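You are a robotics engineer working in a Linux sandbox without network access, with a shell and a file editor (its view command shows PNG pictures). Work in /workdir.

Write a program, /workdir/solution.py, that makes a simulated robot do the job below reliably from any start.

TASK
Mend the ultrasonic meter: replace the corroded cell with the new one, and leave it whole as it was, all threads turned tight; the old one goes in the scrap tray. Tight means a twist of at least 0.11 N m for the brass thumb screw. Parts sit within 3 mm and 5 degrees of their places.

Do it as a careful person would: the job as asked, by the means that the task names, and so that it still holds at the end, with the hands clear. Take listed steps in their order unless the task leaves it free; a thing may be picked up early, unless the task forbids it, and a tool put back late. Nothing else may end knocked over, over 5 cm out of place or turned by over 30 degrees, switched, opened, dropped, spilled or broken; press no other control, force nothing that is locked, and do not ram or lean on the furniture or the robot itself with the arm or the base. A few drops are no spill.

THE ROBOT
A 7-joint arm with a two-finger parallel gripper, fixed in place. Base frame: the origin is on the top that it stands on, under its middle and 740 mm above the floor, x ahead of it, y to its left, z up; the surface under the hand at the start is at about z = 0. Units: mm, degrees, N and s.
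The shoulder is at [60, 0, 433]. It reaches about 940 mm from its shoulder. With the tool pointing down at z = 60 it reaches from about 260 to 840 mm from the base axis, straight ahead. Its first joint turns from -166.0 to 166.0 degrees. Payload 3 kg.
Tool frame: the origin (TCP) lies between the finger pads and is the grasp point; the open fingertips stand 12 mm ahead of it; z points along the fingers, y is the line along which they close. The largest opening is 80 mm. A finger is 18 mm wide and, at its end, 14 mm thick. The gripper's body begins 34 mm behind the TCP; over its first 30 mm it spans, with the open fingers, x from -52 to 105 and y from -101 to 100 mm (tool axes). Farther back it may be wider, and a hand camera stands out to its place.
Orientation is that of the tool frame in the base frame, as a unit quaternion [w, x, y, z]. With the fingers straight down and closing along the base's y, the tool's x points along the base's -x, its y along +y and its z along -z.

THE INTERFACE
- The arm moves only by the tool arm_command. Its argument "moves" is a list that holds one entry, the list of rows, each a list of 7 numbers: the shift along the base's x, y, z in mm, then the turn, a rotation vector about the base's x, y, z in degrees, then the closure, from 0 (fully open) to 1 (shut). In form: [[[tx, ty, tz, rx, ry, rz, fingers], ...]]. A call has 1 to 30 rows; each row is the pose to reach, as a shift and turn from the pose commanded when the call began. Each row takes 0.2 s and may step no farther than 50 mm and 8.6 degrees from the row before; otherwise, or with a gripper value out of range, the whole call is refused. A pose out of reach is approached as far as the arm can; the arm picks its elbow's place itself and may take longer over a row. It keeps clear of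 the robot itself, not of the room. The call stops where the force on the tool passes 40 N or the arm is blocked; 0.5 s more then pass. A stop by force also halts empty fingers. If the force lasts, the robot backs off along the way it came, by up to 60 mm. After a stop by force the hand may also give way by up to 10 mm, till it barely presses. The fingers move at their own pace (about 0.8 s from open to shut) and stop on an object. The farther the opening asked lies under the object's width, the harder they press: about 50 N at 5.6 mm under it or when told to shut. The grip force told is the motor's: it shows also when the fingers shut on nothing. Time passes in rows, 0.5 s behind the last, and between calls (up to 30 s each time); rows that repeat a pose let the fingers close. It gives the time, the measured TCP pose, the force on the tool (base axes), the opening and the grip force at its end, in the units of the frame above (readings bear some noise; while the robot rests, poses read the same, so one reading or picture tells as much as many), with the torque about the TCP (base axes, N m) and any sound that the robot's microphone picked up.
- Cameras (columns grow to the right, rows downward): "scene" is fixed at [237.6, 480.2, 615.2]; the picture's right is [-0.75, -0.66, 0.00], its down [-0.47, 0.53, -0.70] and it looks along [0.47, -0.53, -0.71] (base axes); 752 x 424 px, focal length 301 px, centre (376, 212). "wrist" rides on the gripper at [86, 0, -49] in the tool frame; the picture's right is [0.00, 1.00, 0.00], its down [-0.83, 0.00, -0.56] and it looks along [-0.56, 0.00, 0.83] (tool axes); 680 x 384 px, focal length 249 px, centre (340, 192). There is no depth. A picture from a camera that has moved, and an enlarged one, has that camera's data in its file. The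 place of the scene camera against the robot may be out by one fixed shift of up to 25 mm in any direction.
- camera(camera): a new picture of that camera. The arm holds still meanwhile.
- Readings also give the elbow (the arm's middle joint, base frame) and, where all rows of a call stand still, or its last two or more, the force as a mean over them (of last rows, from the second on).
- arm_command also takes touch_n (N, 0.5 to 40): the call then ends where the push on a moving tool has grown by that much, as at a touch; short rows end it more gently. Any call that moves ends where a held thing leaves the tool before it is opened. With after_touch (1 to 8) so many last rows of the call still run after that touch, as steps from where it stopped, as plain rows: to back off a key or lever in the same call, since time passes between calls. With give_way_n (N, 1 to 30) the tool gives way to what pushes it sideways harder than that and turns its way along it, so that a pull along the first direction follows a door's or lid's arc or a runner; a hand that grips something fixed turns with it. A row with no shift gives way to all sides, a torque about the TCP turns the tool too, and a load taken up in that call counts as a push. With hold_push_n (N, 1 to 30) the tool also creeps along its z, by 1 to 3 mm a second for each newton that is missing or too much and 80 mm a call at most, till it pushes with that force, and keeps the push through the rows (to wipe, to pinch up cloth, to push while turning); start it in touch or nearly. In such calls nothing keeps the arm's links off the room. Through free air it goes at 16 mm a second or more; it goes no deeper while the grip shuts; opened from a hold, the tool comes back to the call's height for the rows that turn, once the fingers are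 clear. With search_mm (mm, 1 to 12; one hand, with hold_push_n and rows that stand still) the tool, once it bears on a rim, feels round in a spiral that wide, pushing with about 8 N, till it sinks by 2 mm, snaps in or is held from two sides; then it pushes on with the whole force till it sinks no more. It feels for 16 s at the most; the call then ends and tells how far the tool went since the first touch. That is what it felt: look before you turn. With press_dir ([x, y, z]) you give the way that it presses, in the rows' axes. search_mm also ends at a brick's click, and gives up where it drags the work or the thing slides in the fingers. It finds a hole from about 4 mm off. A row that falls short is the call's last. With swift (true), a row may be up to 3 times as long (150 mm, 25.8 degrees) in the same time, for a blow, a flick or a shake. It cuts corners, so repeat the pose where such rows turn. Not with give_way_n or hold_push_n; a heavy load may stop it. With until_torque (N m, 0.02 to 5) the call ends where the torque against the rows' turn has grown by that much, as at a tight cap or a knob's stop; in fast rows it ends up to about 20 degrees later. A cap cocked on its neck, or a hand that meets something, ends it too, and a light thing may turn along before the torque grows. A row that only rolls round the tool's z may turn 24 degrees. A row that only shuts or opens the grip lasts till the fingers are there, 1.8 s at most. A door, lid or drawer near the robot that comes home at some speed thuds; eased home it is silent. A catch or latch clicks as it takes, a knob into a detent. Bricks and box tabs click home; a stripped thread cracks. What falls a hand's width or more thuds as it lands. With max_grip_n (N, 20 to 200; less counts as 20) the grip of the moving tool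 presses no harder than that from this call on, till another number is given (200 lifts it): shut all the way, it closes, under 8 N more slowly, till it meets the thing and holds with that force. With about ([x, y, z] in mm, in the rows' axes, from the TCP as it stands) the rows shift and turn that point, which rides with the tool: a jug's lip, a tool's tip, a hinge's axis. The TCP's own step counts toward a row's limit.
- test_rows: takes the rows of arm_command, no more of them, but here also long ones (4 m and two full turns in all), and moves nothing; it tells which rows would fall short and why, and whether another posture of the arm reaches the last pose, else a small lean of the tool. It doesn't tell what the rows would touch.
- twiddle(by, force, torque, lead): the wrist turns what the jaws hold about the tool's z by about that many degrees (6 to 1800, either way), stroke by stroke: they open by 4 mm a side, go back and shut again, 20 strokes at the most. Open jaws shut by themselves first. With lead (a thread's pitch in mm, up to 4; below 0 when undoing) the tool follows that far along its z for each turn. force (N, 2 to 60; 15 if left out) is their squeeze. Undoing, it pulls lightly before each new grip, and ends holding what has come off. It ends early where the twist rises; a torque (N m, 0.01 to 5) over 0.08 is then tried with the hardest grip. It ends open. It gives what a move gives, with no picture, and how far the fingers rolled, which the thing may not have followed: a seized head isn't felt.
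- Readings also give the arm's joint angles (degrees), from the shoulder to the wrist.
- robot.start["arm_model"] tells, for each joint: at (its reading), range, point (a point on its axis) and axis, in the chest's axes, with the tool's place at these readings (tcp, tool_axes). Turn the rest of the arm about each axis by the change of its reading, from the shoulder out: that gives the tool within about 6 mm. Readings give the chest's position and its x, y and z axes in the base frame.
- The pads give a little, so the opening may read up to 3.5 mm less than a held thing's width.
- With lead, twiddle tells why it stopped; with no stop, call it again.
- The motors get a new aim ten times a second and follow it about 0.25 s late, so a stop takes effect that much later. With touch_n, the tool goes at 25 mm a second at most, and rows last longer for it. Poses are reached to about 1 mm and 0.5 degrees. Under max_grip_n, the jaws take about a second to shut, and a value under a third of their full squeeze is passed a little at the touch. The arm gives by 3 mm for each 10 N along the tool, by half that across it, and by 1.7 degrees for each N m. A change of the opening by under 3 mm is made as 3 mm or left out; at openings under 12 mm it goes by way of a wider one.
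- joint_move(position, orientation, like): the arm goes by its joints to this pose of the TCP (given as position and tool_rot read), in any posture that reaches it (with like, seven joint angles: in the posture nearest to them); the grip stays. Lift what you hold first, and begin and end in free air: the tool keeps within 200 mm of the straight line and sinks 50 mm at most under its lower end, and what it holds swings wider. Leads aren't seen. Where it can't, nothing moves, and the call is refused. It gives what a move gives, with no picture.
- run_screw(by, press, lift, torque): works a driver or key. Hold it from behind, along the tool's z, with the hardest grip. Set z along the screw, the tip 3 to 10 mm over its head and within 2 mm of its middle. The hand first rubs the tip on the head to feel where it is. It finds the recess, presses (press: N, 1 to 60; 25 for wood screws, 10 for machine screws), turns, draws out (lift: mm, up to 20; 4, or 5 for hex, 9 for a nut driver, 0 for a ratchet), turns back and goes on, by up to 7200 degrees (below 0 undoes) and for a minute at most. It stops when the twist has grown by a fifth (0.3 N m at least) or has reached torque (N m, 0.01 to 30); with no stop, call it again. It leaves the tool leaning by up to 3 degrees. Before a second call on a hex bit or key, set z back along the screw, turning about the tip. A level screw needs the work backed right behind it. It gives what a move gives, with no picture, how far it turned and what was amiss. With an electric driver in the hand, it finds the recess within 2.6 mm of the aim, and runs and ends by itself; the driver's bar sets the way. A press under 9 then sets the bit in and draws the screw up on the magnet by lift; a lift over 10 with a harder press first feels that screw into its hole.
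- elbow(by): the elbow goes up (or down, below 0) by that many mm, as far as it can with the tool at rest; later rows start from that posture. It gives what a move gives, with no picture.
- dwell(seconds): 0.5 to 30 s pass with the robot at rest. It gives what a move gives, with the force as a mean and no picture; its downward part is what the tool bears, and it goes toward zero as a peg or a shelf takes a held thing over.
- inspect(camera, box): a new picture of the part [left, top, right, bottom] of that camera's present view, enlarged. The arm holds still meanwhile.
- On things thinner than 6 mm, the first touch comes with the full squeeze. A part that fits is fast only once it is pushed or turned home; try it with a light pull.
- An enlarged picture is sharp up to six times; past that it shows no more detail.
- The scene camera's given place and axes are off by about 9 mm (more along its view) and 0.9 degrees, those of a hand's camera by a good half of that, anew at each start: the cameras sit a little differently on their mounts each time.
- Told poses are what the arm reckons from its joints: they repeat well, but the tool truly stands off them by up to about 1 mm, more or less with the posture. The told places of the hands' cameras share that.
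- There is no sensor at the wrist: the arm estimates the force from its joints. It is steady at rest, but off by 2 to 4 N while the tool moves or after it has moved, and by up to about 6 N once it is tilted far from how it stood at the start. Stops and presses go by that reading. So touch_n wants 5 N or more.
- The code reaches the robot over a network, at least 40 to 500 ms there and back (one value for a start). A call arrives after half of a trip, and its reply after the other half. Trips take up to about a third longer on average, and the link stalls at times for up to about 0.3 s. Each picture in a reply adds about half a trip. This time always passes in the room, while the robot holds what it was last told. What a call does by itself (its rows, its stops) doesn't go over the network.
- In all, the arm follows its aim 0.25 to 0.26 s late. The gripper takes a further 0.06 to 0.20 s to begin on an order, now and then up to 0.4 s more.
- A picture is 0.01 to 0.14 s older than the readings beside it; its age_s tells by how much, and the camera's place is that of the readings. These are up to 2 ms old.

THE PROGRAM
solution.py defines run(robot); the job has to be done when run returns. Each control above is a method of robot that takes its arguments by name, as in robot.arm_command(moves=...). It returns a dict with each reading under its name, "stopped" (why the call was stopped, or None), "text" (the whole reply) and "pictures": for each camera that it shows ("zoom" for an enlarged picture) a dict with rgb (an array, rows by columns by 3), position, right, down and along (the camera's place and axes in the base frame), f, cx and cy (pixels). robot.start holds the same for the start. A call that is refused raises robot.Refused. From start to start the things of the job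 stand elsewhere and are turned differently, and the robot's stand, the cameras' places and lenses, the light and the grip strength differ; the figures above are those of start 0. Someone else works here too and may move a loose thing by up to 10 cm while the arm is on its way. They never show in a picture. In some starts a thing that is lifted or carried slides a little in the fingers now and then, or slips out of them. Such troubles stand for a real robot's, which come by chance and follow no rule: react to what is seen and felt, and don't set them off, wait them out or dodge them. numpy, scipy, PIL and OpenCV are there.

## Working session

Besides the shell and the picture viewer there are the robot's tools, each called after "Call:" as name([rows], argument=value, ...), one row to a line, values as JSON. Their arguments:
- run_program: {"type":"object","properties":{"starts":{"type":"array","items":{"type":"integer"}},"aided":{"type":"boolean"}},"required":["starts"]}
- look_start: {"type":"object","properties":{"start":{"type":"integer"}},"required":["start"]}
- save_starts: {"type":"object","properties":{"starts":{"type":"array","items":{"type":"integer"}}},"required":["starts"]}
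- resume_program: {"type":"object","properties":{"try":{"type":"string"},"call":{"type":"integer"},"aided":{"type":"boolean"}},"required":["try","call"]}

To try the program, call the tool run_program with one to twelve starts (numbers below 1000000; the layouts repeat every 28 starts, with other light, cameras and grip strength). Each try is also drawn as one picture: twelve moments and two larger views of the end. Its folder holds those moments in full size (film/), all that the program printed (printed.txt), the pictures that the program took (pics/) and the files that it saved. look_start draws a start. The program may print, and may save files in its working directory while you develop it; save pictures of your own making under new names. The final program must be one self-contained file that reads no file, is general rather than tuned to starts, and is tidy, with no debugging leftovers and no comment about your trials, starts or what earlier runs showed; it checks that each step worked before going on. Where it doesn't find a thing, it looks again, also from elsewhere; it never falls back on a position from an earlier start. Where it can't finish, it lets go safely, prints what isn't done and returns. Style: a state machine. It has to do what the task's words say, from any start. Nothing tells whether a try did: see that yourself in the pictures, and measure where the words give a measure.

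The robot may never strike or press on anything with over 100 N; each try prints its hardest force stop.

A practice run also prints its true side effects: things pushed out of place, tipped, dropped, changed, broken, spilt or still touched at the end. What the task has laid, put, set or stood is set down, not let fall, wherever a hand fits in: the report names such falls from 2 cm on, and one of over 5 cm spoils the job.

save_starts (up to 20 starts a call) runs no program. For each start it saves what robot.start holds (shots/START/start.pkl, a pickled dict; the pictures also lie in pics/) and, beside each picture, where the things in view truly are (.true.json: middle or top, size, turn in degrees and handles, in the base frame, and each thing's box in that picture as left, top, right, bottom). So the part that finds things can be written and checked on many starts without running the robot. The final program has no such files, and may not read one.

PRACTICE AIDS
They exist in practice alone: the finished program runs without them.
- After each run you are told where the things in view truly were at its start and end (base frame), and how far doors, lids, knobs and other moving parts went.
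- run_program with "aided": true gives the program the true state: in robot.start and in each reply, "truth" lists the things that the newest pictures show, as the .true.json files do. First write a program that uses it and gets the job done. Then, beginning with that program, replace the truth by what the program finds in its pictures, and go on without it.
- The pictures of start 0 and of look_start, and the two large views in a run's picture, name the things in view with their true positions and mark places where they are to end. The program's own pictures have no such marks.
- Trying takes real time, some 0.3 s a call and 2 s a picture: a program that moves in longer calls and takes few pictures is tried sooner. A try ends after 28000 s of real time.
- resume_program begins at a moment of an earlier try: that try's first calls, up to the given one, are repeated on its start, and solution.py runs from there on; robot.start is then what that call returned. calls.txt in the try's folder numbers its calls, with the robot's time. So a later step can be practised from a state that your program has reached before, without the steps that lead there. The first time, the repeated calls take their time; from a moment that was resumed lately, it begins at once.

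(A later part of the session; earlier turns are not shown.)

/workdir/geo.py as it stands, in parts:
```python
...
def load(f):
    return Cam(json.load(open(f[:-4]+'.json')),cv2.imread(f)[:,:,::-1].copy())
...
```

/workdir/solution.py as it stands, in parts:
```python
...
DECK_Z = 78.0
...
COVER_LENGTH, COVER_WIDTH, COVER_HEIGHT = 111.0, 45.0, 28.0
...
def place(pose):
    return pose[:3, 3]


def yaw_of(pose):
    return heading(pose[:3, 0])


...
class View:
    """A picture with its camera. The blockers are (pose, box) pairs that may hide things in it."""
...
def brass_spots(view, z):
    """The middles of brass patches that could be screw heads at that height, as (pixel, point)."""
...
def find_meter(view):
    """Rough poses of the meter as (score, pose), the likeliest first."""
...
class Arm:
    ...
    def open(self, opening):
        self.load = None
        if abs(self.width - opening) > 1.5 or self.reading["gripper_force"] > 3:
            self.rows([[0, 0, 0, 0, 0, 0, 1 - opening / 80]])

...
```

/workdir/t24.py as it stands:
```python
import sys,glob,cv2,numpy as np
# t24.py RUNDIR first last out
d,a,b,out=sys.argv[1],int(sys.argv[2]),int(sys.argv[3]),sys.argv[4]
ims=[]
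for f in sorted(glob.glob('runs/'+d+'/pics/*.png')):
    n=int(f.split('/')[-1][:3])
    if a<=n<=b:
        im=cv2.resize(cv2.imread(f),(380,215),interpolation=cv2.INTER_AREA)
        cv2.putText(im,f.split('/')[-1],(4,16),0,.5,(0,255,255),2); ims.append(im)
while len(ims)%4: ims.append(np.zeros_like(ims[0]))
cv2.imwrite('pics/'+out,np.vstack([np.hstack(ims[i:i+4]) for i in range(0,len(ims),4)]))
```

Call:
run_program(starts=[3012,3013,3014,3015,3016,3017,3018,3019,3020,3021,3022,3023])

```text
start 3012: the program ran to its end; ended at 531 s after 232 calls; force stops 0; side effects: none; picture: runs/077_start3012/film.png
truly, at the start (base frame, mm): white battery cover middle [490.0, 342.0, 92.0], turned 180.0 degrees; new cell middle [360.0, 445.0, 9.0], turned 6.0 degrees; brass thumb screw middle [534.0, 342.0, 97.0], turned -180.0 degrees; brass thumb screw middle [446.0, 342.0, 97.0], turned -180.0 degrees; scrap tray top [720.0, 220.0, 4.0], turned 0.0 degrees
truly, at the end (base frame, mm): white battery cover middle [490.0, 342.0, 92.0], turned -180.0 degrees; brass thumb screw middle [534.0, 342.0, 97.0], turned -29.0 degrees; brass thumb screw middle [446.0, 342.0, 97.0], turned -31.0 degrees; corroded cell middle [720.0, 220.0, 13.0], turned -180.0 degrees; scrap tray top [720.0, 220.0, 4.0], turned 0.0 degrees; scrap tray middle [720.0, 220.0, 15.0], turned -180.0 degrees; leaflet middle [614.0, -19.0, 133.0], turned -179.0 degrees

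start 3013: the program ran to its end; ended at 582 s after 231 calls; force stops 0; side effects: none; picture: runs/077_start3013/film.png
truly, at the start (base frame, mm): white battery cover middle [320.0, 402.0, 92.0], turned 45.0 degrees; new cell middle [386.0, 543.0, 9.0], turned 104.0 degrees; brass thumb screw middle [288.0, 371.0, 97.0], turned 45.0 degrees; brass thumb screw middle [351.0, 433.0, 97.0], turned 45.0 degrees; scrap tray top [371.0, 316.0, 4.0], turned 54.0 degrees; scrap tray middle [371.0, 316.0, 15.0], turned -126.0 degrees
truly, at the end (base frame, mm): white battery cover middle [320.0, 402.0, 92.0], turned 45.0 degrees; brass thumb screw middle [288.0, 371.0, 97.0], turned -165.0 degrees; brass thumb screw middle [351.0, 433.0, 97.0], turned -165.0 degrees; corroded cell middle [371.0, 317.0, 13.0], turned 98.0 degrees; scrap tray top [371.0, 316.0, 4.0], turned 54.0 degrees; scrap tray middle [371.0, 316.0, 15.0], turned -126.0 degrees; leaflet middle [121.0, 619.0, 133.0], turned 42.0 degrees

start 3014: the program ran to its end; ended at 601 s after 230 calls; force stops 0; side effects: none; picture: runs/077_start3014/film.png
truly, at the start (base frame, mm): white battery cover middle [208.0, 440.0, 92.0], turned -90.0 degrees; new cell middle [340.0, 328.0, 9.0], turned -165.0 degrees; brass thumb screw middle [208.0, 484.0, 97.0], turned -90.0 degrees; brass thumb screw middle [208.0, 396.0, 97.0], turned -90.0 degrees; scrap tray top [330.0, 670.0, 4.0], turned 90.0 degrees
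truly, at the end (base frame, mm): white battery cover middle [208.0, 440.0, 92.0], turned -90.0 degrees; brass thumb screw middle [208.0, 484.0, 97.0], turned 59.0 degrees; brass thumb screw middle [208.0, 396.0, 97.0], turned 55.0 degrees; corroded cell middle [331.0, 669.0, 13.0], turned -149.0 degrees; scrap tray top [330.0, 670.0, 4.0], turned 90.0 degrees; leaflet middle [495.0, 500.0, 133.0], turned -90.0 degrees; scrap tray middle [330.0, 670.0, 15.0], turned -90.0 degrees

start 3015: the program ran to its end; ended at 530 s after 229 calls; force stops 0; side effects: none; picture: runs/077_start3015/film.png
truly, at the start (base frame, mm): white battery cover middle [540.0, 342.0, 92.0], turned 180.0 degrees; new cell middle [467.0, 517.0, 9.0], turned -103.0 degrees; brass thumb screw middle [584.0, 342.0, 97.0], turned -180.0 degrees; brass thumb screw middle [496.0, 342.0, 97.0], turned -180.0 degrees; scrap tray top [770.0, 220.0, 4.0], turned 0.0 degrees; leaflet middle [433.0, 50.0, 133.0], turned 166.0 degrees
truly, at the end (base frame, mm): white battery cover middle [540.0, 342.0, 92.0], turned 180.0 degrees; brass thumb screw middle [584.0, 342.0, 97.0], turned -27.0 degrees; brass thumb screw middle [496.0, 342.0, 97.0], turned -30.0 degrees; corroded cell middle [768.0, 224.0, 13.0], turned -179.0 degrees; scrap tray top [770.0, 220.0, 4.0], turned 0.0 degrees; leaflet middle [433.0, 50.0, 133.0], turned 166.0 degrees; scrap tray middle [770.0, 220.0, 15.0], turned -180.0 degrees

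start 3016: the program ran to its end; ended at 587 s after 243 calls; force stops 0; side effects: none; picture: runs/077_start3016/film.png
truly, at the start (base frame, mm): white battery cover middle [540.0, 242.0, 92.0], turned 180.0 degrees; new cell middle [408.0, 41.0, 9.0], turned -4.0 degrees; brass thumb screw middle [584.0, 242.0, 97.0], turned -180.0 degrees; brass thumb screw middle [496.0, 242.0, 97.0], turned -180.0 degrees; scrap tray top [770.0, 120.0, 4.0], turned 0.0 degrees; leaflet middle [514.0, -116.0, 133.0], turned 177.0 degrees
truly, at the end (base frame, mm): white battery cover middle [540.0, 243.0, 92.0], turned 180.0 degrees; brass thumb screw middle [584.0, 242.0, 97.0], turned -27.0 degrees; brass thumb screw middle [496.0, 242.0, 97.0], turned -33.0 degrees; corroded cell middle [770.0, 126.0, 13.0], turned -180.0 degrees; scrap tray top [770.0, 120.0, 4.0], turned 0.0 degrees; scrap tray middle [770.0, 120.0, 15.0], turned -180.0 degrees; leaflet middle [514.0, -116.0, 133.0], turned 177.0 degrees

start 3017: the program ran to its end; ended at 534 s after 231 calls; force stops 0; side effects: none; picture: runs/077_start3017/film.png
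truly, at the start (base frame, mm): white battery cover middle [540.0, 242.0, 92.0], turned 180.0 degrees; new cell middle [437.0, 338.0, 9.0], turned 164.0 degrees; brass thumb screw middle [584.0, 242.0, 97.0], turned -180.0 degrees; brass thumb screw middle [496.0, 242.0, 97.0], turned -180.0 degrees; scrap tray top [770.0, 120.0, 4.0], turned 0.0 degrees; leaflet middle [635.0, -67.0, 133.0], turned -176.0 degrees; scrap tray middle [770.0, 120.0, 15.0], turned 180.0 degrees
truly, at the end (base frame, mm): white battery cover middle [540.0, 242.0, 92.0], turned 180.0 degrees; brass thumb screw middle [584.0, 242.0, 97.0], turned -28.0 degrees; brass thumb screw middle [496.0, 242.0, 97.0], turned -29.0 degrees; corroded cell middle [770.0, 120.0, 13.0], turned 136.0 degrees; scrap tray top [770.0, 120.0, 4.0], turned 0.0 degrees; leaflet middle [635.0, -67.0, 133.0], turned -176.0 degrees; scrap tray middle [770.0, 120.0, 15.0], turned 180.0 degrees

start 3018: the program ran to its end; ended at 587 s after 231 calls; force stops 0; side effects: none; picture: runs/077_start3018/film.png
truly, at the start (base frame, mm): white battery cover middle [342.0, -540.0, 92.0], turned 90.0 degrees; new cell middle [347.0, -392.0, 13.0], turned -92.0 degrees; brass thumb screw middle [342.0, -584.0, 97.0], turned 90.0 degrees; brass thumb screw middle [342.0, -496.0, 97.0], turned 90.0 degrees; scrap tray top [220.0, -770.0, 4.0], turned -90.0 degrees; leaflet middle [18.0, -486.0, 133.0], turned 90.0 degrees; scrap tray middle [220.0, -770.0, 15.0], turned 90.0 degrees
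truly, at the end (base frame, mm): white battery cover middle [342.0, -540.0, 92.0], turned 90.0 degrees; brass thumb screw middle [342.0, -584.0, 97.0], turned -118.0 degrees; brass thumb screw middle [342.0, -496.0, 97.0], turned -121.0 degrees; corroded cell middle [224.0, -763.0, 13.0], turned 90.0 degrees; scrap tray top [220.0, -770.0, 4.0], turned -90.0 degrees; leaflet middle [18.0, -486.0, 133.0], turned 90.0 degrees; scrap tray middle [220.0, -770.0, 15.0], turned 90.0 degrees

start 3019: the program ran to its end; ended at 563 s after 229 calls; force stops 0; side effects: none; picture: runs/077_start3019/film.png
truly, at the start (base frame, mm): white battery cover middle [490.0, 342.0, 92.0], turned 180.0 degrees; new cell middle [290.0, 459.0, 9.0], turned -85.0 degrees; brass thumb screw middle [534.0, 342.0, 97.0], turned -180.0 degrees; brass thumb screw middle [446.0, 342.0, 97.0], turned -180.0 degrees; scrap tray top [556.0, 439.0, 4.0], turned -10.0 degrees; leaflet middle [393.0, 101.0, 133.0], turned -169.0 degrees
truly, at the end (base frame, mm): white battery cover middle [490.0, 343.0, 92.0], turned -180.0 degrees; brass thumb screw middle [534.0, 342.0, 97.0], turned -28.0 degrees; brass thumb screw middle [446.0, 342.0, 97.0], turned -35.0 degrees; corroded cell middle [549.0, 437.0, 13.0], turned -70.0 degrees; scrap tray top [556.0, 439.0, 4.0], turned -10.0 degrees; scrap tray middle [556.0, 439.0, 15.0], turned 170.0 degrees; leaflet middle [393.0, 101.0, 133.0], turned -169.0 degrees

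start 3020: the program ran to its end; ended at 576 s after 231 calls; force stops 0; side effects: none; picture: runs/077_start3020/film.png
truly, at the start (base frame, mm): white battery cover middle [246.0, 518.0, 92.0], turned -135.0 degrees; new cell middle [317.0, 670.0, 9.0], turned 46.0 degrees; brass thumb screw middle [277.0, 549.0, 97.0], turned -135.0 degrees; brass thumb screw middle [215.0, 486.0, 97.0], turned -135.0 degrees; scrap tray top [495.0, 594.0, 4.0], turned 45.0 degrees; leaflet middle [375.0, 227.0, 133.0], turned -138.0 degrees
truly, at the end (base frame, mm): white battery cover middle [246.0, 518.0, 92.0], turned -135.0 degrees; brass thumb screw middle [277.0, 549.0, 97.0], turned 15.0 degrees; brass thumb screw middle [215.0, 486.0, 97.0], turned 15.0 degrees; corroded cell middle [489.0, 596.0, 13.0], turned -135.0 degrees; scrap tray top [495.0, 594.0, 4.0], turned 45.0 degrees; leaflet middle [375.0, 227.0, 133.0], turned -138.0 degrees; scrap tray middle [495.0, 594.0, 15.0], turned -135.0 degrees

start 3021: the program ran to its end; ended at 562 s after 232 calls; force stops 0; side effects: none; picture: runs/077_start3021/film.png
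truly, at the start (base frame, mm): white battery cover middle [540.0, 242.0, 92.0], turned 180.0 degrees; new cell middle [400.0, 177.0, 9.0], turned 46.0 degrees; brass thumb screw middle [584.0, 242.0, 97.0], turned -180.0 degrees; brass thumb screw middle [496.0, 242.0, 97.0], turned -180.0 degrees; scrap tray top [770.0, 120.0, 4.0], turned 0.0 degrees; leaflet middle [460.0, -15.0, 133.0], turned 178.0 degrees
truly, at the end (base frame, mm): white battery cover middle [540.0, 242.0, 92.0], turned -180.0 degrees; brass thumb screw middle [584.0, 242.0, 97.0], turned -30.0 degrees; brass thumb screw middle [496.0, 242.0, 97.0], turned -29.0 degrees; corroded cell middle [769.0, 114.0, 13.0], turned 180.0 degrees; scrap tray top [770.0, 120.0, 4.0], turned 0.0 degrees; leaflet middle [460.0, -15.0, 133.0], turned 178.0 degrees; scrap tray middle [770.0, 120.0, 15.0], turned 180.0 degrees

start 3022: the program ran to its end; ended at 545 s after 229 calls; force stops 0; side effects: none; picture: runs/077_start3022/film.png
truly, at the start (base frame, mm): white battery cover middle [588.0, -175.0, 92.0], turned 135.0 degrees; new cell middle [419.0, 32.0, 11.0], turned -103.0 degrees; brass thumb screw middle [620.0, -206.0, 97.0], turned 135.0 degrees; brass thumb screw middle [557.0, -144.0, 97.0], turned 135.0 degrees; scrap tray top [665.0, -424.0, 4.0], turned -45.0 degrees; leaflet middle [311.0, -308.0, 133.0], turned 138.0 degrees
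truly, at the end (base frame, mm): white battery cover middle [588.0, -175.0, 92.0], turned 135.0 degrees; brass thumb screw middle [620.0, -206.0, 97.0], turned -74.0 degrees; brass thumb screw middle [557.0, -144.0, 97.0], turned -72.0 degrees; corroded cell middle [664.0, -421.0, 13.0], turned 135.0 degrees; scrap tray top [665.0, -424.0, 4.0], turned -45.0 degrees; leaflet middle [311.0, -308.0, 133.0], turned 138.0 degrees; scrap tray middle [665.0, -424.0, 15.0], turned 135.0 degrees

start 3023: the program ran to its end; ended at 20 s after 13 calls; force stops 0; side effects: none; picture: runs/077_start3023/film.png
truly, at the start (base frame, mm): white battery cover middle [540.0, 242.0, 92.0], turned 180.0 degrees; new cell middle [386.0, 216.0, 12.0], turned 95.0 degrees; brass thumb screw middle [584.0, 242.0, 97.0], turned -180.0 degrees; brass thumb screw middle [496.0, 242.0, 97.0], turned -180.0 degrees; scrap tray top [770.0, 120.0, 4.0], turned 0.0 degrees
truly, at the end (base frame, mm): white battery cover middle [540.0, 242.0, 92.0], turned 180.0 degrees; new cell middle [386.0, 216.0, 12.0], turned 95.0 degrees; brass thumb screw middle [584.0, 242.0, 97.0], turned -180.0 degrees; brass thumb screw middle [496.0, 242.0, 97.0], turned -180.0 degrees; scrap tray top [770.0, 120.0, 4.0], turned 0.0 degrees
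Stopped: the meter was not found. Not done: the old cell is not in the scrap tray; the new cell is not in the meter.
```

```bash
cd /workdir && ls runs/077_start3023/pics; cat runs/077_start3023/calls.txt; python3 t24.py 077_start3023 0 40 x.png; cat src/c_find.py | sed -n 1,200p
```

```text
000_scene.json
000_scene.png
000_wrist.json
000_wrist.png
003_wrist.json
003_wrist.png
006_wrist.json
006_wrist.png
008_wrist.json
008_wrist.png
010_wrist.json
010_wrist.png
014_wrist.json
014_wrist.png
1 1.1 s arm_command
2 4.4 s arm_command
3 4.5 s camera
4 8.7 s arm_command
5 8.8 s camera
6 10.1 s arm_command
7 10.2 s camera
8 12.2 s arm_command
9 12.3 s camera
10 17.5 s arm_command
11 18.8 s arm_command
12 18.9 s camera
13 20.1 s arm_command

# ---------------------------------------------------------------- finding the meter

def meter_pattern():
    """Points on and round the shut meter, each with its brightness from 0 to 1."""
    top = DECK_Z + COVER_HEIGHT
    groups = [(grid((-24, -12, 0, 12, 24), (-15, 0, 15), [top]), 1.0),
              (grid((-50, 50), (-17, 17), [top]), 1.0),
              (grid((-46, -30, -14), (34, 48, 62), [LCD_Z + 0.5]), 0.9),
              (grid((6, 21, 36), (42, 53), [LCD_Z + 0.5]), 0.7),
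              (grid((-92, 92), (0, 16, 32, 48), [12]), 0.2),
              (grid((-75, 75), (-18, 66), [12]), 0.2),
              (grid((-45, -22, 0, 22, 45), (-24.5, 68.5), [68]), 0.0),
              (grid((-57.5, 57.5), (-12, 10, 32, 54), [68]), 0.0),
              (grid((-125, 125), (-20, 25, 70), [0]), 0.5),
              (grid((-70, 0, 70), (-55, 100), [0]), 0.5)]
    return np.vstack([points for points, _ in groups]), np.concatenate([np.full(len(p), v) for p, v in groups])


def brass_spots(view, z):
    """The middles of brass patches that could be screw heads at that height, as (pixel, point)."""
    spots = []
    for pixels in blobs(view.hue_map("brass") > 0.075, 3, close=3)[:60]:
        pixel = (pixels.min(0) + pixels.max(0)) / 2
        point = view.on_plane(pixel, z)
        if point is not None and 40 < len(pixels) / view.scale(point) ** 2 < 900:
            spots.append((pixel, point))
    return spots


def find_meter(view):
    """Rough poses of the meter as (score, pose), the likeliest first."""
    points, shades = meter_pattern()
    head_z = DECK_Z + COVER_HEIGHT + 9
    brightness = np.log(cv2.GaussianBlur(view.grey, (0, 0), 0.8) + 12)
    brass = cv2.dilate(view.hue_map("brass"), np.ones((3, 3), np.uint8))
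    solids = [METER_BODY, (*COVER_BOX[:4], DECK_Z, DECK_Z + COVER_HEIGHT - 0.5)]
    results = []
    for _, head in brass_spots(view, head_z):
        if not 250 < np.linalg.norm(head[:2] - SHOULDER) < 850:
            continue
        poses = np.array([level(head[0], head[1], 0, yaw) @ motion(x=end * SCREW_X)
                          for yaw in range(0, 360, 3) for end in (-1, 1)])
        turns, origins = poses[:, :3, :3], poses[:, None, :3, 3]
        eyes = (place(view.pose) - origins) @ turns
        world = points @ turns.transpose(0, 2, 1) + origins
        pixels = view.project(world)
        seen = view.sees(world)
        for box in solids:
            seen &= ~hidden_by(box, eyes, points)
        count = np.maximum(seen.sum(1, keepdims=True), 1)
        values = view.sample(brightness, pixels)
        a = (values - (values * seen).sum(1, keepdims=True) / count) * seen
        b = (shades - (shades * seen).sum(1, keepdims=True) / count) * seen
        match = (a * b).sum(1) / np.sqrt((a * a).sum(1) * (b * b).sum(1) + 1e-6)
        heads = view.project(grid((-SCREW_X, SCREW_X), [0], [head_z]) @ turns.transpose(0, 2, 1) + origins)
        both = np.where(view.within(heads), np.clip(view.sample(brass, heads) / 0.1, 0, 1), 0.3).min(1)
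        score = match * np.minimum(count[:, 0] / 40, 1) + 0.3 * both
        results.append((float(score.max()), poses[score.argmax()]))
    return sorted(results, key=lambda result: -result[0])


def lcd_outline(view, pose):
    x0, x1, y0, y1 = LCD
    long_sides = grid(np.linspace(x0 + 4, x1 - 4, 12), (y0, y1), [LCD_Z])
    short_sides = grid((x0, x1), np.linspace(y0 + 3.5, y1 - 3.5, 8), [LCD_Z])
    points = np.vstack([long_sides, short_sides])
    tangents = np.repeat([[1.0, 0, 0], [0, 1.0, 0]], [len(long_sides), len(short_sides)], 0)
    seen = view.sees(apply(pose, points))
    return points[seen], tangents[seen]


def match_lcd(view, meter, span, yaws):
    """Slide the meter's pose, by up to span mm and the given turns, until its LCD lies on the pale green patch."""
    x0, x1, y0, y1 = LCD
    step, rim = 0.5, 5.0
    xs, ys = np.arange(x0 - rim, x1 + rim, step), np.arange(y0 - rim, y1 + rim, step)
    inside = np.maximum.outer(np.maximum(y0 - ys, ys - y1), np.maximum(x0 - xs, xs - x1)) < 0
    template = cv2.GaussianBlur(inside.astype(np.float32), (0, 0), 1.5)
    tint = np.clip(view.hue_map("pale green", 1.5), 0, 0.06)
    pad = int(span / step)
    wide_x, wide_y = np.meshgrid(*(v[0] + step * np.arange(-pad, len(v) + pad) for v in (xs, ys)))
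    plane = np.stack([wide_x, wide_y, np.full(wide_x.shape, LCD_Z)], -1)
    middle = motion((x0 + x1) / 2, (y0 + y1) / 2)
    best = (-1.0, meter)
    for yaw in yaws:
        pose = meter @ middle @ motion(rz=yaw) @ inverse(middle)
        patch = view.sample(tint, view.project(apply(pose, plane)))
        _, score, _, (column, row) = cv2.minMaxLoc(cv2.matchTemplate(patch, template, cv2.TM_CCOEFF_NORMED))
        if score > best[0]:
            best = (score, pose @ motion((column - pad) * step, (row - pad) * step))
    return best[1]


def calibrate(sightings, meter):
    """Solve for the camera's mount error and the meter's pose from (view, fitted meter pose) pairs.

    Each view may also be off by a little of its own, as the arm's reckoning is.
    """
    traces = []
    for view, pose in sightings:
        points, tangents = lcd_outline(view, pose)
        found, normals, good = trace(view, apply(pose, points), tangents @ pose[:3, :3].T, 0.8, dark_line=True)
        traces.append((view, points[good], found[good], normals[good]))
    arm_slack = np.tile([0.35] * 3 + [0.06] * 3, len(traces))

    def meter_at(values):
        return level(*(place(meter)[:2] + values[6:8]), values[8], yaw_of(meter) + values[9])

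    def cost(values):
        mount, pose = motion(*values[:6]), meter_at(values)
        terms = [values[:6] / [5, 5, 7, 0.7, 0.7, 0.7], values[8:9] / 0.3, values[10:] / arm_slack]
        for (view, points, found, normals), own in zip(traces, values[10:].reshape(-1, 6)):
            pixels = view.project(apply(pose, points), view.told @ motion(*own) @ mount)
            miss = ((pixels - found) * normals).sum(1) / 0.5
            terms.append(np.sign(miss) * np.sqrt(2 * np.sqrt(1 + miss ** 2) - 2))
        return np.concatenate(terms)

    values = least_squares(cost, np.zeros(10 + len(arm_slack)), max_nfev=60).x
    return values[:6], meter_at(values)


# ---------------------------------------------------------------- finding the loose things

def find_leaflet(views, meter):
    """The pose of the middle of the leaflet's foot, with y toward its back, or None."""
    half = LEAFLET_WIDTH / 2
    slope = unit(np.array([0, LEAFLET_LEAN, LEAFLET_HEIGHT]))
    foot = grid(np.linspace(-half + 8, half - 8, 28), [0], [0])
    rise = np.linspace(15, 150, 7)[:, None] * slope
    edge = np.vstack([foot, rise + (half, 0, 0), rise - (half, 0, 0)])
    inward = np.vstack([np.tile(slope * 1.3, (len(foot), 1)), np.repeat([[-1, 0, 0], [1, 0, 0]], len(rise), 0)])
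    outward = -inward * (1, 1.7, 0)
    images = [np.log(cv2.GaussianBlur(view.grey, (0, 0), 0.8) + 12) for view in views]
    solids = [(meter, (*METER_BODY[:5], 125))]

    def scores(guesses):
        poses = np.array([meter @ level(x, y, 0, yaw) for x, y, yaw in guesses])
        inner, outer = ((edge + 4.5 * way) @ poses[:, :3, :3].transpose(0, 2, 1) + poses[:, None, :3, 3]
                        for way in (inward, outward))
        total, count = np.zeros(inner.shape[:2]), np.zeros(inner.shape[:2])
        for view, image in zip(views, images):
            seen = view.sees(inner, solids)
            step = view.sample(image, view.project(inner)) - view.sample(image, view.project(outer))
            total += np.clip(step / 0.25, -0.5, 1) * seen
            count += seen
        return (total / np.maximum(count, 1)).mean(1)

    def best_of(xs, ys, yaws):
        guesses = grid(xs, ys, yaws)
        score = np.concatenate([scores(part) for part in np.array_split(guesses, len(guesses) // 1500 + 1)])
        return guesses[score.argmax()], score.max()

    (x, y, yaw), _ = best_of(range(-240, 241, 120), range(90, 380, 4), np.arange(-24, 24.1, 1.5))
    shifts = np.arange(-160, 161, 4)
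    score, x, y, yaw = max((s, *guess) for guess, s in (
        best_of([x + shift], y + shift * np.tan(np.radians(yaw)) + np.arange(-6, 7, 2), yaw + np.arange(-2, 2.1, 0.5))
        for shift in shifts))
    return meter @ level(x, y, 0, yaw) if score > 0.4 else None


def leaflet_solids():
    """The leaflet's leaning face and what stands behind it, with a margin, in the leaflet's frame."""
    half, slant = LEAFLET_WIDTH / 2 + 8, np.hypot(LEAFLET_LEAN, LEAFLET_HEIGHT)
    face = motion(rx=-np.degrees(np.arctan2(LEAFLET_LEAN, LEAFLET_HEIGHT)))
    return [(face, (-half, half, -5, 20, 0, slant + 8)),
            (np.eye(4), (-half, half, LEAFLET_LEAN * 0.7, LEAFLET_DEPTH + 10, 0, LEAFLET_HEIGHT * 0.7))]


def shows_leaflet(view, pixel, leaflet):
    """Whether that pixel looks at the leaflet's face, where cells and screws are drawn."""
    if leaflet is None:
        return False
    eye, ray = apply(inverse(leaflet), place(view.pose)), view.ray(pixel) @ leaflet[:3, :3]
    normal = np.array([0, -LEAFLET_HEIGHT, LEAFLET_LEAN])
    if ray @ normal >= 0:
        return False
    x, _, z = eye - ray * (eye @ normal) / (ray @ normal)
    return abs(x) < LEAFLET_WIDTH / 2 + 5 and 12 < z < LEAFLET_HEIGHT + 15


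def tray_body():
    corners = [(sx * (TRAY_LENGTH / 2 - inset), sy * (TRAY_WIDTH / 2 - inset), z)
               for inset, z in ((14, TRAY_HEIGHT - 1), (20, 1)) for sx in (-1, 1) for sy in (-1, 1)]
    return np.vstack([ring(0, 14, 16)[:, [1, 2, 0]] + corner for corner in corners])


def find_tray(view):
    """The pose of the red tray, or None."""
    fits = []
    for pixels in blobs((view.hue_map("red") > 0.09) & view.unblocked(), 150, close=5)[:4]:
        rim = [view.on_plane(pixel, TRAY_HEIGHT * 0.7) for pixel in cv2.convexHull(pixels.astype(np.float32))[:, 0]]
        if any(point is None for point in rim):
            continue
        (x, y), sides, angle = cv2.minAreaRect(np.array([point[:2] for point in rim], np.float32))
        if min(sides) > 70 and 110 < max(sides) < 200:
            fits += [fit_hulls([(view, tray_body(), pixels)], level(x, y, 0, angle + turn), (50, 50, .01, .01, .01, 30))
                     for turn in (0, 90)]
    pose, miss = min(fits, key=lambda fit: fit[1], default=(None, np.inf))
    return pose if miss < 6 else None
```

View /workdir/pics/x.png

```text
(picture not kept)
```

```bash
cd /workdir && cat src/b_view.py
```

```text
# ---------------------------------------------------------------- pictures

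def told_pose(picture):
    """The camera's pose as the robot tells it: x to the right, y down, z along the view."""
    left, _, right = np.linalg.svd(np.array([picture["right"], picture["down"], picture["along"]], float).T)
    pose = np.eye(4)
    pose[:3, :3], pose[:3, 3] = left @ right, picture["position"]
    return pose


def colour_cast(rgb):
    """The tint of the picture's grey things, as a gain for each channel."""
    pixels = rgb[::4, ::4].reshape(-1, 3).astype(float)
    pixels = pixels[(pixels.min(1) > 35) & (pixels.max(1) < 245)]
    if len(pixels) < 50:
        return np.ones(3)
    return np.median(pixels / pixels.mean(1, keepdims=True), 0)


class View:
    """A picture with its camera. The blockers are (pose, box) pairs that may hide things in it."""

    def __init__(self, picture, mount_error=np.zeros(6), cast=None, blockers=()):
        self.told = told_pose(picture)
        self.pose = self.told @ motion(*mount_error)
        self.f = picture["f"]
        self.centre = np.array([picture["cx"], picture["cy"]]) - 0.5
        self.rgb = np.asarray(picture["rgb"])
        self.size = np.array(self.rgb.shape[1::-1])
        self.cast = colour_cast(self.rgb) if cast is None else cast
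        self.colour = (self.rgb / self.cast).astype(np.float32)
        self.grey = self.colour.mean(2)
        self.blockers = list(blockers)
        self.hue_map = cache(self._hue_map)

    def project(self, points, pose=None):
        pose = self.pose if pose is None else pose
        local = (np.asarray(points, float) - place(pose)) @ pose[:3, :3]
        return self.centre + self.f * local[..., :2] / np.maximum(local[..., 2:], 1.0)

    def ray(self, pixel):
        return unit(self.pose[:3, :3] @ np.append((np.asarray(pixel) - self.centre) / self.f, 1.0))

    def on_plane(self, pixel, z):
        """Where the pixel's ray meets that height, or None."""
        ray = self.ray(pixel)
        return None if ray[2] > -0.1 else place(self.pose) + ray * (z - self.pose[2, 3]) / ray[2]

    def scale(self, point):
        """Pixels per mm at that point."""
        return self.f / max((point - place(self.pose)) @ self.pose[:3, 2], 1.0)

    def within(self, pixels, border=2.0):
        return ((pixels >= border) & (pixels <= self.size - 1 - border)).all(-1)

    def sees(self, points, blockers=()):
        seen = self.within(self.project(points))
        for pose, box in self.blockers + list(blockers):
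            into = inverse(pose)
            seen &= ~hidden_by(box, apply(into, place(self.pose)), apply(into, points))
        return seen

    def unblocked(self, border=0):
        """The pixels that lie more than border pixels from the blockers and the picture's edge."""
        mask = np.ones(self.grey.shape, np.uint8)
        for pose, box in self.blockers:
            outline = cv2.convexHull(self.project(apply(pose, corners_of(box))).astype(np.int32))
            cv2.fillConvexPoly(mask, outline, 0)
        return cv2.erode(mask, np.ones((2 * border + 1,) * 2, np.uint8), borderValue=0) > 0

    @staticmethod
    def sample(image, pixels):
        coordinates = [pixels[..., 1], pixels[..., 0]]
        if image.ndim == 2:
            return ndimage.map_coordinates(image, coordinates, order=1, mode="nearest")
        return np.stack([View.sample(image[..., i], pixels) for i in range(image.shape[2])], -1)

    def _hue_map(self, name, blur=0.7):
        """How red, green, brown, pale green or brass-coloured each pixel is; grey gives 0 or less."""
        r, g, b = cv2.split(cv2.GaussianBlur(self.colour, (0, 0), blur))
        total = r + g + b + 25.0
        if name == "red":
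            return (r - g - np.abs(g - b)) / total
        if name == "green":
            return (g - np.maximum(r, b)) / total
        if name == "brown":
            return 2.1 * (g - b - np.maximum(0.14 * (r - g), 2 * (g - r))) / total
        if name == "pale green":
            return (2 * g - r - b) / total
        return (g - b - 0.8 * np.abs(0.78 * r - g)) / total


def blobs(mask, least_area, close=0):
    """The pixels (column, row) of each patch of a mask, the largest first."""
    mask = mask.astype(np.uint8)
    joined = cv2.morphologyEx(mask, cv2.MORPH_CLOSE, np.ones((close, close), np.uint8)) if close > 1 else mask
    _, labels, stats, _ = cv2.connectedComponentsWithStats(joined)
    found = []
    for label in np.argsort(-stats[1:, cv2.CC_STAT_AREA]) + 1:
        x, y, w, h, area = stats[label]
        if area < least_area:
            break
        rows, columns = np.nonzero(labels[y:y + h, x:x + w] == label)
        found.append(np.stack([columns + x, rows + y], 1).astype(float))
    return found


def trace(view, points, tangents, reach, dark_line=False):
    """Look across a predicted outline, up to reach mm to each side, for its edge or dark line.

    Gives the pixels found, the normals in the picture, and which points gave a result.
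    """
    pixels = view.project(points)
    along = unit(view.project(points + 0.1 * tangents) - pixels + 1e-12)
    normals = along[:, ::-1] * (-1, 1)
    scale = view.scale(points.mean(0))
    half = int(np.clip(reach * scale, 3, 60)) + 2
    offsets = np.arange(-half, half + 0.1, 0.5)
    spread = np.linspace(-1, 1, 5) * np.clip(0.7 * scale, 1.0, 4.0)
    probes = (pixels[:, None, None] + offsets[:, None, None] * normals[:, None, None]
              + spread[:, None] * along[:, None, None])
    if dark_line:
        profile = view.sample(view.grey, probes).mean(2)
        width = 2 * np.clip(0.45 * scale, 1.0, 3.0)
        strength = ndimage.gaussian_filter1d(profile, width, 1, order=2, mode="nearest") * width ** 2
    else:
        profile = view.sample(view.colour, probes).mean(2)
        slope = ndimage.gaussian_filter1d(profile, 2.2, 1, order=1, mode="nearest")
        strength = np.linalg.norm(slope, axis=2) * 2.2
    peaks = (strength[:, 1:-1] >= strength[:, :-2]) & (strength[:, 1:-1] > strength[:, 2:])
    merit = np.sqrt(np.maximum(strength[:, 1:-1], 0)) * np.exp(-0.7 * (offsets[1:-1] / half) ** 2) * peaks
    best, each = merit.argmax(1) + 1, np.arange(len(points))
    before, at, after = (strength[each, best + i] for i in (-1, 0, 1))
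    offset = offsets[best] + 0.25 * (before - after) / np.minimum(before - 2 * at + after, -1e-6)
    found = pixels + np.clip(offset, -half, half)[:, None] * normals
    return found, normals, (merit.max(1) > 0) & (at > 3.0) & view.within(found, 3)


def fit_outline(views, outline, pose, slack, reaches, dark_line=False):
    """Move a pose, by about the six values of slack, until its outline lies on the pictures' edges.

    outline(view, pose) gives the visible points and their tangents in the thing's own frame.
    Returns the pose and the share of the outline that was found where it should be.
    """
    slack, change, share = np.array(slack, float), np.zeros(6), 0.0
    for reach in reaches:
        now, matches, wanted = pose @ motion(*change), [], 0
        for view in views:
            points, tangents = outline(view, now)
            if len(points) < 4:
                continue
            found, normals, good = trace(view, apply(now, points), tangents @ now[:3, :3].T, reach, dark_line)
            tolerance = max(0.15 * reach * view.scale(place(now)), 0.5)
            matches.append((view, points[good], found[good], normals[good], tolerance))
            wanted += len(points)
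        if sum(len(match[1]) for match in matches) < 8:
            return now, 0.0

        def misses(values):
            moved = pose @ motion(*values)
            return np.concatenate([((view.project(apply(moved, points)) - found) * normals).sum(1) / tolerance
                                   for view, points, found, normals, tolerance in matches])

        def cost(values):
            miss = misses(values)
            return np.concatenate([np.sign(miss) * np.sqrt(np.log1p(miss ** 2)), values / slack])

        change = least_squares(cost, change, x_scale=slack, max_nfev=25).x
        share = float((np.abs(misses(change)) < 2.5).sum() / wanted)
    return pose @ motion(*change), share


def fit_near(view, outline, guess, starts, slack, reaches, least_share):
    """Fit a thing that may have slid and tipped, from starts given as (x, z, pitch). Gives its pose or None."""
    best = (None, least_share)
    for x, z, pitch in sorted(starts, key=lambda start: np.abs(start).sum()):
        fit = fit_outline([view], outline, guess @ motion(x, 0, z, ry=pitch), slack, reaches)
        best = max(best, fit, key=lambda fit: fit[1])
        if best[1] > 0.9:
            break
    return best[0]


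def fit_hulls(parts, pose, slack):
    """Move a pose until bodies fill patches of pixels. parts holds (view, body's points, pixels).

    Returns the pose and the typical miss in mm.
    """
    directions = ring(0, 1, 32)[:, 1:]
    slack, terms = np.array(slack, float), []
    for view, points, pixels in parts:
        extent = pixels @ directions.T
        columns, rows = pixels[extent.argmax(0)].astype(int).T
        uncut = view.unblocked(2)[rows, columns]
        terms.append((view, points, directions[uncut], extent.max(0)[uncut] + 0.5, view.scale(place(pose))))

    def misses(values):
        moved = pose @ motion(*values)
        return np.concatenate([((view.project(apply(moved, points)) @ ways.T).max(0) - extent) / scale
                               for view, points, ways, extent, scale in terms])

    def cost(values):
        miss = misses(values) / 0.7
        return np.concatenate([np.sign(miss) * np.sqrt(2 * np.sqrt(1 + miss ** 2) - 2), values / slack])

    change = least_squares(cost, np.zeros(6), x_scale=slack, max_nfev=40).x
    miss = np.abs(misses(change))
    return pose @ motion(*change), float(np.percentile(miss, 70)) if len(miss) > 8 else np.inf
```

```bash
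cd /workdir && cat base.py | head -40; cat > t35.py <<'EOF'
import json,glob,cv2,numpy as np,sys
from solution import *
d=sys.argv[1]
for f in sorted(glob.glob('runs/%s/pics/*.png'%d)):
    p=json.load(open(f[:-4]+'.json')); p['rgb']=cv2.imread(f)[...,::-1]
    v=View(p)
    print(f[-13:],'cast',v.cast.round(2),'sat',(p['rgb'].min(2)>250).mean().round(2),[(round(s,2),place(q)[:2].round(),round(yaw_of(q))) for s,q in find_meter(v)[:3]])
    print('   spots',[pt[:2].round().tolist() for _,pt in brass_spots(v,DECK_Z+COVER_HEIGHT+9)][:12])
EOF
cat runs/077_start3023/pics/006_wrist.json; python3 t35.py 077_start3023
python3 -c "
import cv2,numpy as np
a=[cv2.resize(cv2.imread('runs/077_start3023/pics/%s_wrist.png'%n)[y:y+190,x:x+250],None,fx=3,fy=3,interpolation=cv2.INTER_CUBIC) for n,x,y in (('006',220,10),('010',170,90))]
cv2.imwrite('pics/x.png',np.hstack(a))"
```

```text
import numpy as np, cv2, json, pickle
from scipy.spatial.transform import Rotation as Rot

def quat_R(q): return Rot.from_quat([q[1],q[2],q[3],q[0]]).as_matrix()
def Rz(a): return Rot.from_euler('z',a,degrees=True).as_matrix()
DOWN=np.diag([-1.,1,-1])
def tool(yaw,pitch=0,roll=0):
    return Rz(yaw)@Rot.from_euler('y',pitch,degrees=True).as_matrix()@Rot.from_euler('x',roll,degrees=True).as_matrix()@DOWN
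class Arm:
    def __init__(s,robot):
        s.r=robot; s.last=robot.start; s.g=1-robot.start['grip_width']/80; s.g=max(0,s.g)
        if robot.start['gripper_force']>5: s.g=1
    @property
    def p(s): return np.array(s.last['position'],float)
    @property
    def R(s): return quat_R(s.last['tool_rot'])
    def show(s,tag=''):
        l=s.last
        print(tag,'t',l['time'],'p',l['position'],'q',l['tool_rot'],'F',l['wrist_force'],'T',l['wrist_torque'],'w',l['grip_width'],l['gripper_force'],'stop',l['stopped'],'J',l.get('joint angles'))
    def cmd(s,rows,**k):
        s.last=s.r.arm_command(moves=[[list(map(float,r)) for r in rows]],**k); s.g=rows[-1][6]; return s.last
    def go(s,p,R=None,g=None,step=40,hold=1,**k):
        g=s.g if g is None else g
        for it in range(4):
            d=np.array(p,float)-s.p
            rv=np.zeros(3) if R is None else Rot.from_matrix(R@s.R.T).as_rotvec(degrees=True)
            n=max(1,int(np.ceil(max(np.linalg.norm(d)/step,np.linalg.norm(rv)/8))))
            m=min(n,29)
            rows=[[*(d*i/n),*(rv*i/n),g] for i in range(1,m+1)]
            rows+=[rows[-1]]*hold
            s.cmd(rows,**k)
            if m==n or s.last['stopped']: break
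        return s.last
    def grip(s,g,**k):
        return s.cmd([[0,0,0,0,0,0,g]],**k)
def truth(d):
    return d.get('truth')
def tr(d,names=('screw','cover','cell')):
    print('   ',' | '.join(f"{t['name'][-8:]} {t.get('centre',t.get('top'))} {t['yaw']} {t.get('tilt')}" for t in d.get('truth',[]) if any(n in t['name'] for n in names)))
def sh(a,tag=''):
{"position": [468.6, 292.5, 428.6], "right": [0.6229, 0.7823, -0.0015], "down": [0.6471, -0.5142, 0.5628], "along": [0.4394, -0.3516, -0.8266], "f": 249.1, "cx": 340.0, "cy": 192.0, "age_s": 0.025}000_scene.png cast [1.04 1.02 0.94] sat 0.2 [(0.42, array([429., 198.]), 96)]
   spots [[2890.0, 1733.0], [424.0, 242.0], [3119.0, 1804.0], [2897.0, 1596.0], [2452.0, 392.0]]
000_wrist.png cast [1.03 1.03 0.94] sat 0.01 []
   spots [[1244.0, 396.0]]
003_wrist.png cast [1.02 1.03 0.95] sat 0.01 [(1.06, array([536., 238.]), -3), (0.99, array([539., 239.]), 6)]
   spots [[495.0, 235.0], [579.0, 236.0]]
006_wrist.png cast [1.02 1.03 0.95] sat 0.03 [(1.14, array([542., 254.]), 177), (1.12, array([538., 249.]), 180)]
   spots [[494.0, 249.0], [586.0, 252.0], [1290.0, 392.0], [1417.0, 405.0], [1489.0, 134.0]]
008_wrist.png cast [1.02 1.03 0.95] sat 0.05 [(1.15, array([538., 250.]), 180), (1.12, array([542., 254.]), 177)]
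   spots [[494.0, 250.0], [586.0, 252.0], [1289.0, 391.0], [1417.0, 404.0], [1486.0, 135.0]]
010_wrist.png cast [1.02 1.03 0.94] sat 0.02 []
   spots [[1237.0, 396.0]]
014_wrist.png cast [1.02 1.04 0.94] sat 0.02 [(0.68, array([505., 192.]), 123), (0.63, array([517., 191.]), 108), (0.4, array([448.,  47.]), -27)]
   spots [[503.0, 233.0], [481.0, 229.0], [487.0, 27.0]]
```

View /workdir/pics/x.png

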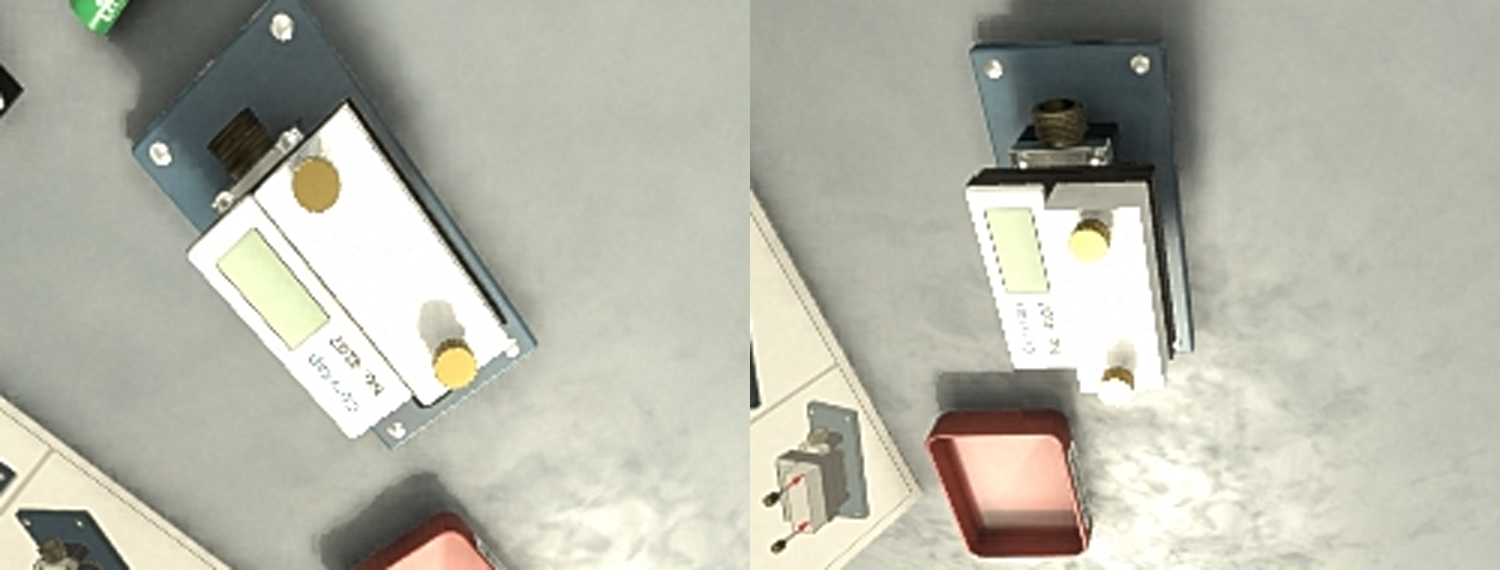

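```bash
cd /workdir && ls shots | wc -l; ls shots | tr '\n' ' '; echo; sed -n 296,412p src/e_job.py; df -h /workdir | tail -1; du -sh runs shots
```

```text
128
0 1 10 101 102 106 107 108 11 118 119 12 123 126 127 129 13 130 134 135 136 14 146 147 15 151 152 154 155 158 16 162 164 166 17 174 175 179 18 180 182 183 186 19 190 192 194 2 20 202 203 207 208 21 210 211 214 218 22 220 222 23 230 231 235 236 238 239 24 242 246 248 25 258 259 26 263 266 27 274 276 286 287 291 294 3 302 314 315 330 34 342 343 35 358 370 371 39 398 399 4 42 426 43 45 46 5 50 51 52 6 62 63 67 7 70 71 73 78 79 8 80 9 90 91 95 98 99 

    def stroke(self, way, grip):
        """Grip the head, turn it (1 undoes, -1 tightens) along its thread, let go and roll back."""
        rise, opened = way * THREAD_PITCH * STROKE / 360, 1 - 28 / 80
        shares = np.arange(1, STROKE_ROWS + 1) / STROKE_ROWS
        turn = [[0, 0, rise * share, 0, 0, way * STROKE * share, 1.0] for share in shares]
        back = [[0, 0, rise, 0, 0, way * STROKE * (1 - share), opened] for share in (0, *shares, 1)]
        self.arm.shut(grip)
        if not self.arm.holds(2 * HEAD_RADIUS):
            raise Blocked("the fingers did not close on a screw's head")
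        stopped = self.arm.rows(turn + turn[-1:] + back)
        if stopped:
            raise Blocked(stopped)

    def screw_is_held(self):
        """Try the screw between the fingers with a light pull."""
        arm = self.arm
        arm.shut(200)
        start = arm.aim
        held = arm.feel(raised(start, 3.5), 8, step=1.2) > 1.8
        arm.open(28)
        arm.move(start)
        return held

    def leave_screw(self, end, state):
        self.screws[end] = state
        self.arm.move(raised(self.arm.pose, 28))
        return "choose_step"

    def undo_screw(self):
        end = next(end for end, state in self.screws.items() if state != "loose")
        fresh = self.screws[end] == "tight"
        self.reach_screw(end, 0 if fresh else THREAD_PITCH * THREAD_ANGLE / 360, 70)
        self.screws[end] = "started"
        for _ in range(int(THREAD_ANGLE / STROKE) if fresh else 0):
            self.stroke(1, 200)
        for _ in range(12):
            self.stroke(1, 200)
            if not self.screw_is_held():
                return self.leave_screw(end, "loose")
        raise Blocked("a screw does not come off its thread")

    def start_screw(self):
        end = next(end for end, state in self.screws.items() if state == "loose")
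        self.reach_screw(end, THREAD_PITCH * THREAD_ANGLE / 360, -165)
        self.stroke(-1, 20)
        for _ in range(3):
            self.stroke(-1, 20)
            if self.screw_is_held():
                return self.leave_screw(end, "started")
        self.cover_state = "astray"
        raise Blocked("a screw does not take its thread")

    def tighten_screw(self):
        arm = self.arm
        end = next(end for end, state in reversed(self.screws.items()) if state == "started")
        strokes = int(THREAD_ANGLE / STROKE) - 2
        self.reach_screw(end, THREAD_PITCH * strokes * STROKE / 360, -165)
        for _ in range(strokes):
            self.stroke(-1, 20)
        for torque in TIGHT_TORQUES:
            arm.move(self.screw_pose(end, 0.3, -100))
            words = arm.twiddle(by=720, force=15, torque=torque, lead=THREAD_PITCH)
            if "rose to the torque" in words:
                arm.shut(200)
                arm.follow([arm.aim @ motion(rz=turn) for turn in range(4, FINAL_NIP + 1, 4)])
                arm.open(30)
                return self.leave_screw(end, "tight")
        raise Blocked("a screw does not come tight")

    # ------------------------------------------------------------ the cover

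    def measure_cover(self):
        """Look closely at the lying cover; gives whether it was made out."""
        guess = self.things["cover"]
        cover = fit_cover(self.close_look(guess, COVER_BOX, 10), guess, (5, 4, 4, 4, 5, 4))
        if cover is not None:
            self.things["cover"] = cover
        return cover is not None

    def plan_cover_grasp(self):
        """The plainest tool pose on the cover that leaves the hand clear of all else."""
        cover, obstacles = self.things["cover"], self.obstacles("cover")
        for lean, along, height in grid((0, -7, 7, -14, 14, -21, 21), (0, -15, 15), (23, 27, 31)):
            tool = from_above(cover @ motion(along), height) @ motion(rx=lean)
            if reachable(tool) and gap(pack(hand_solids(tool, COVER_OPENING, COVER_WIDTH)), obstacles) > 1.5:
                return tool
        raise Blocked("the fingers find no room at the cover")

    def fetch_cover(self):
        arm, last = self.arm, self.things["cover"]
        arm.open(COVER_OPENING)
        if self.cover_state != "on":
            self.search("cover", lambda view: find_cover(view, last))
        if self.cover_state != "in the way":
            self.cover_state = "astray"
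        if tilt_of(self.things["cover"]) > 42:
            return "right_cover"
        self.travel(raised(self.plan_cover_grasp(), 45, self.things["cover"][:3, 2]))
        if not self.measure_cover():
            return "fetch_cover"
        cover, grasp = self.things["cover"], self.plan_cover_grasp()
        in_hand = inverse(grasp) @ cover
        arm.move(raised(grasp, 20, cover[:3, 2]))
        self.take(grasp, Load("cover", COVER_WIDTH, in_hand))
        if arm.feel(raised(arm.pose, 12), 14, step=2.5) > 4 and misfit(COVER_BOX, cover, self.cover_home) < 3:
            arm.move(grasp)
            self.release(COVER_OPENING, 30)
            self.cover_state, self.screws = "on", dict.fromkeys(self.screws, "started")
            return "choose_step"
        arm.move(raised(grasp, max(COVER_CARRY_Z - cover[2, 3], 12) if cover[2, 3] > 60 else 22), step=8)
        return "seat_cover" if self.new_seated and tilt_of(in_hand) < 3 else "park_cover"

    def right_cover(self):
        """Tip a cover that has fallen over back onto its rim, with one fingertip against its top."""
        arm, cover = self.arm, self.things["cover"]
        corners, back = apply(cover, corners_of(COVER_BOX)), unit(cover[:3, 2] * (1, 1, 0))
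/dev/vda        252G  6.3G   75G   8% /
4.4G	runs
318M	shots
```

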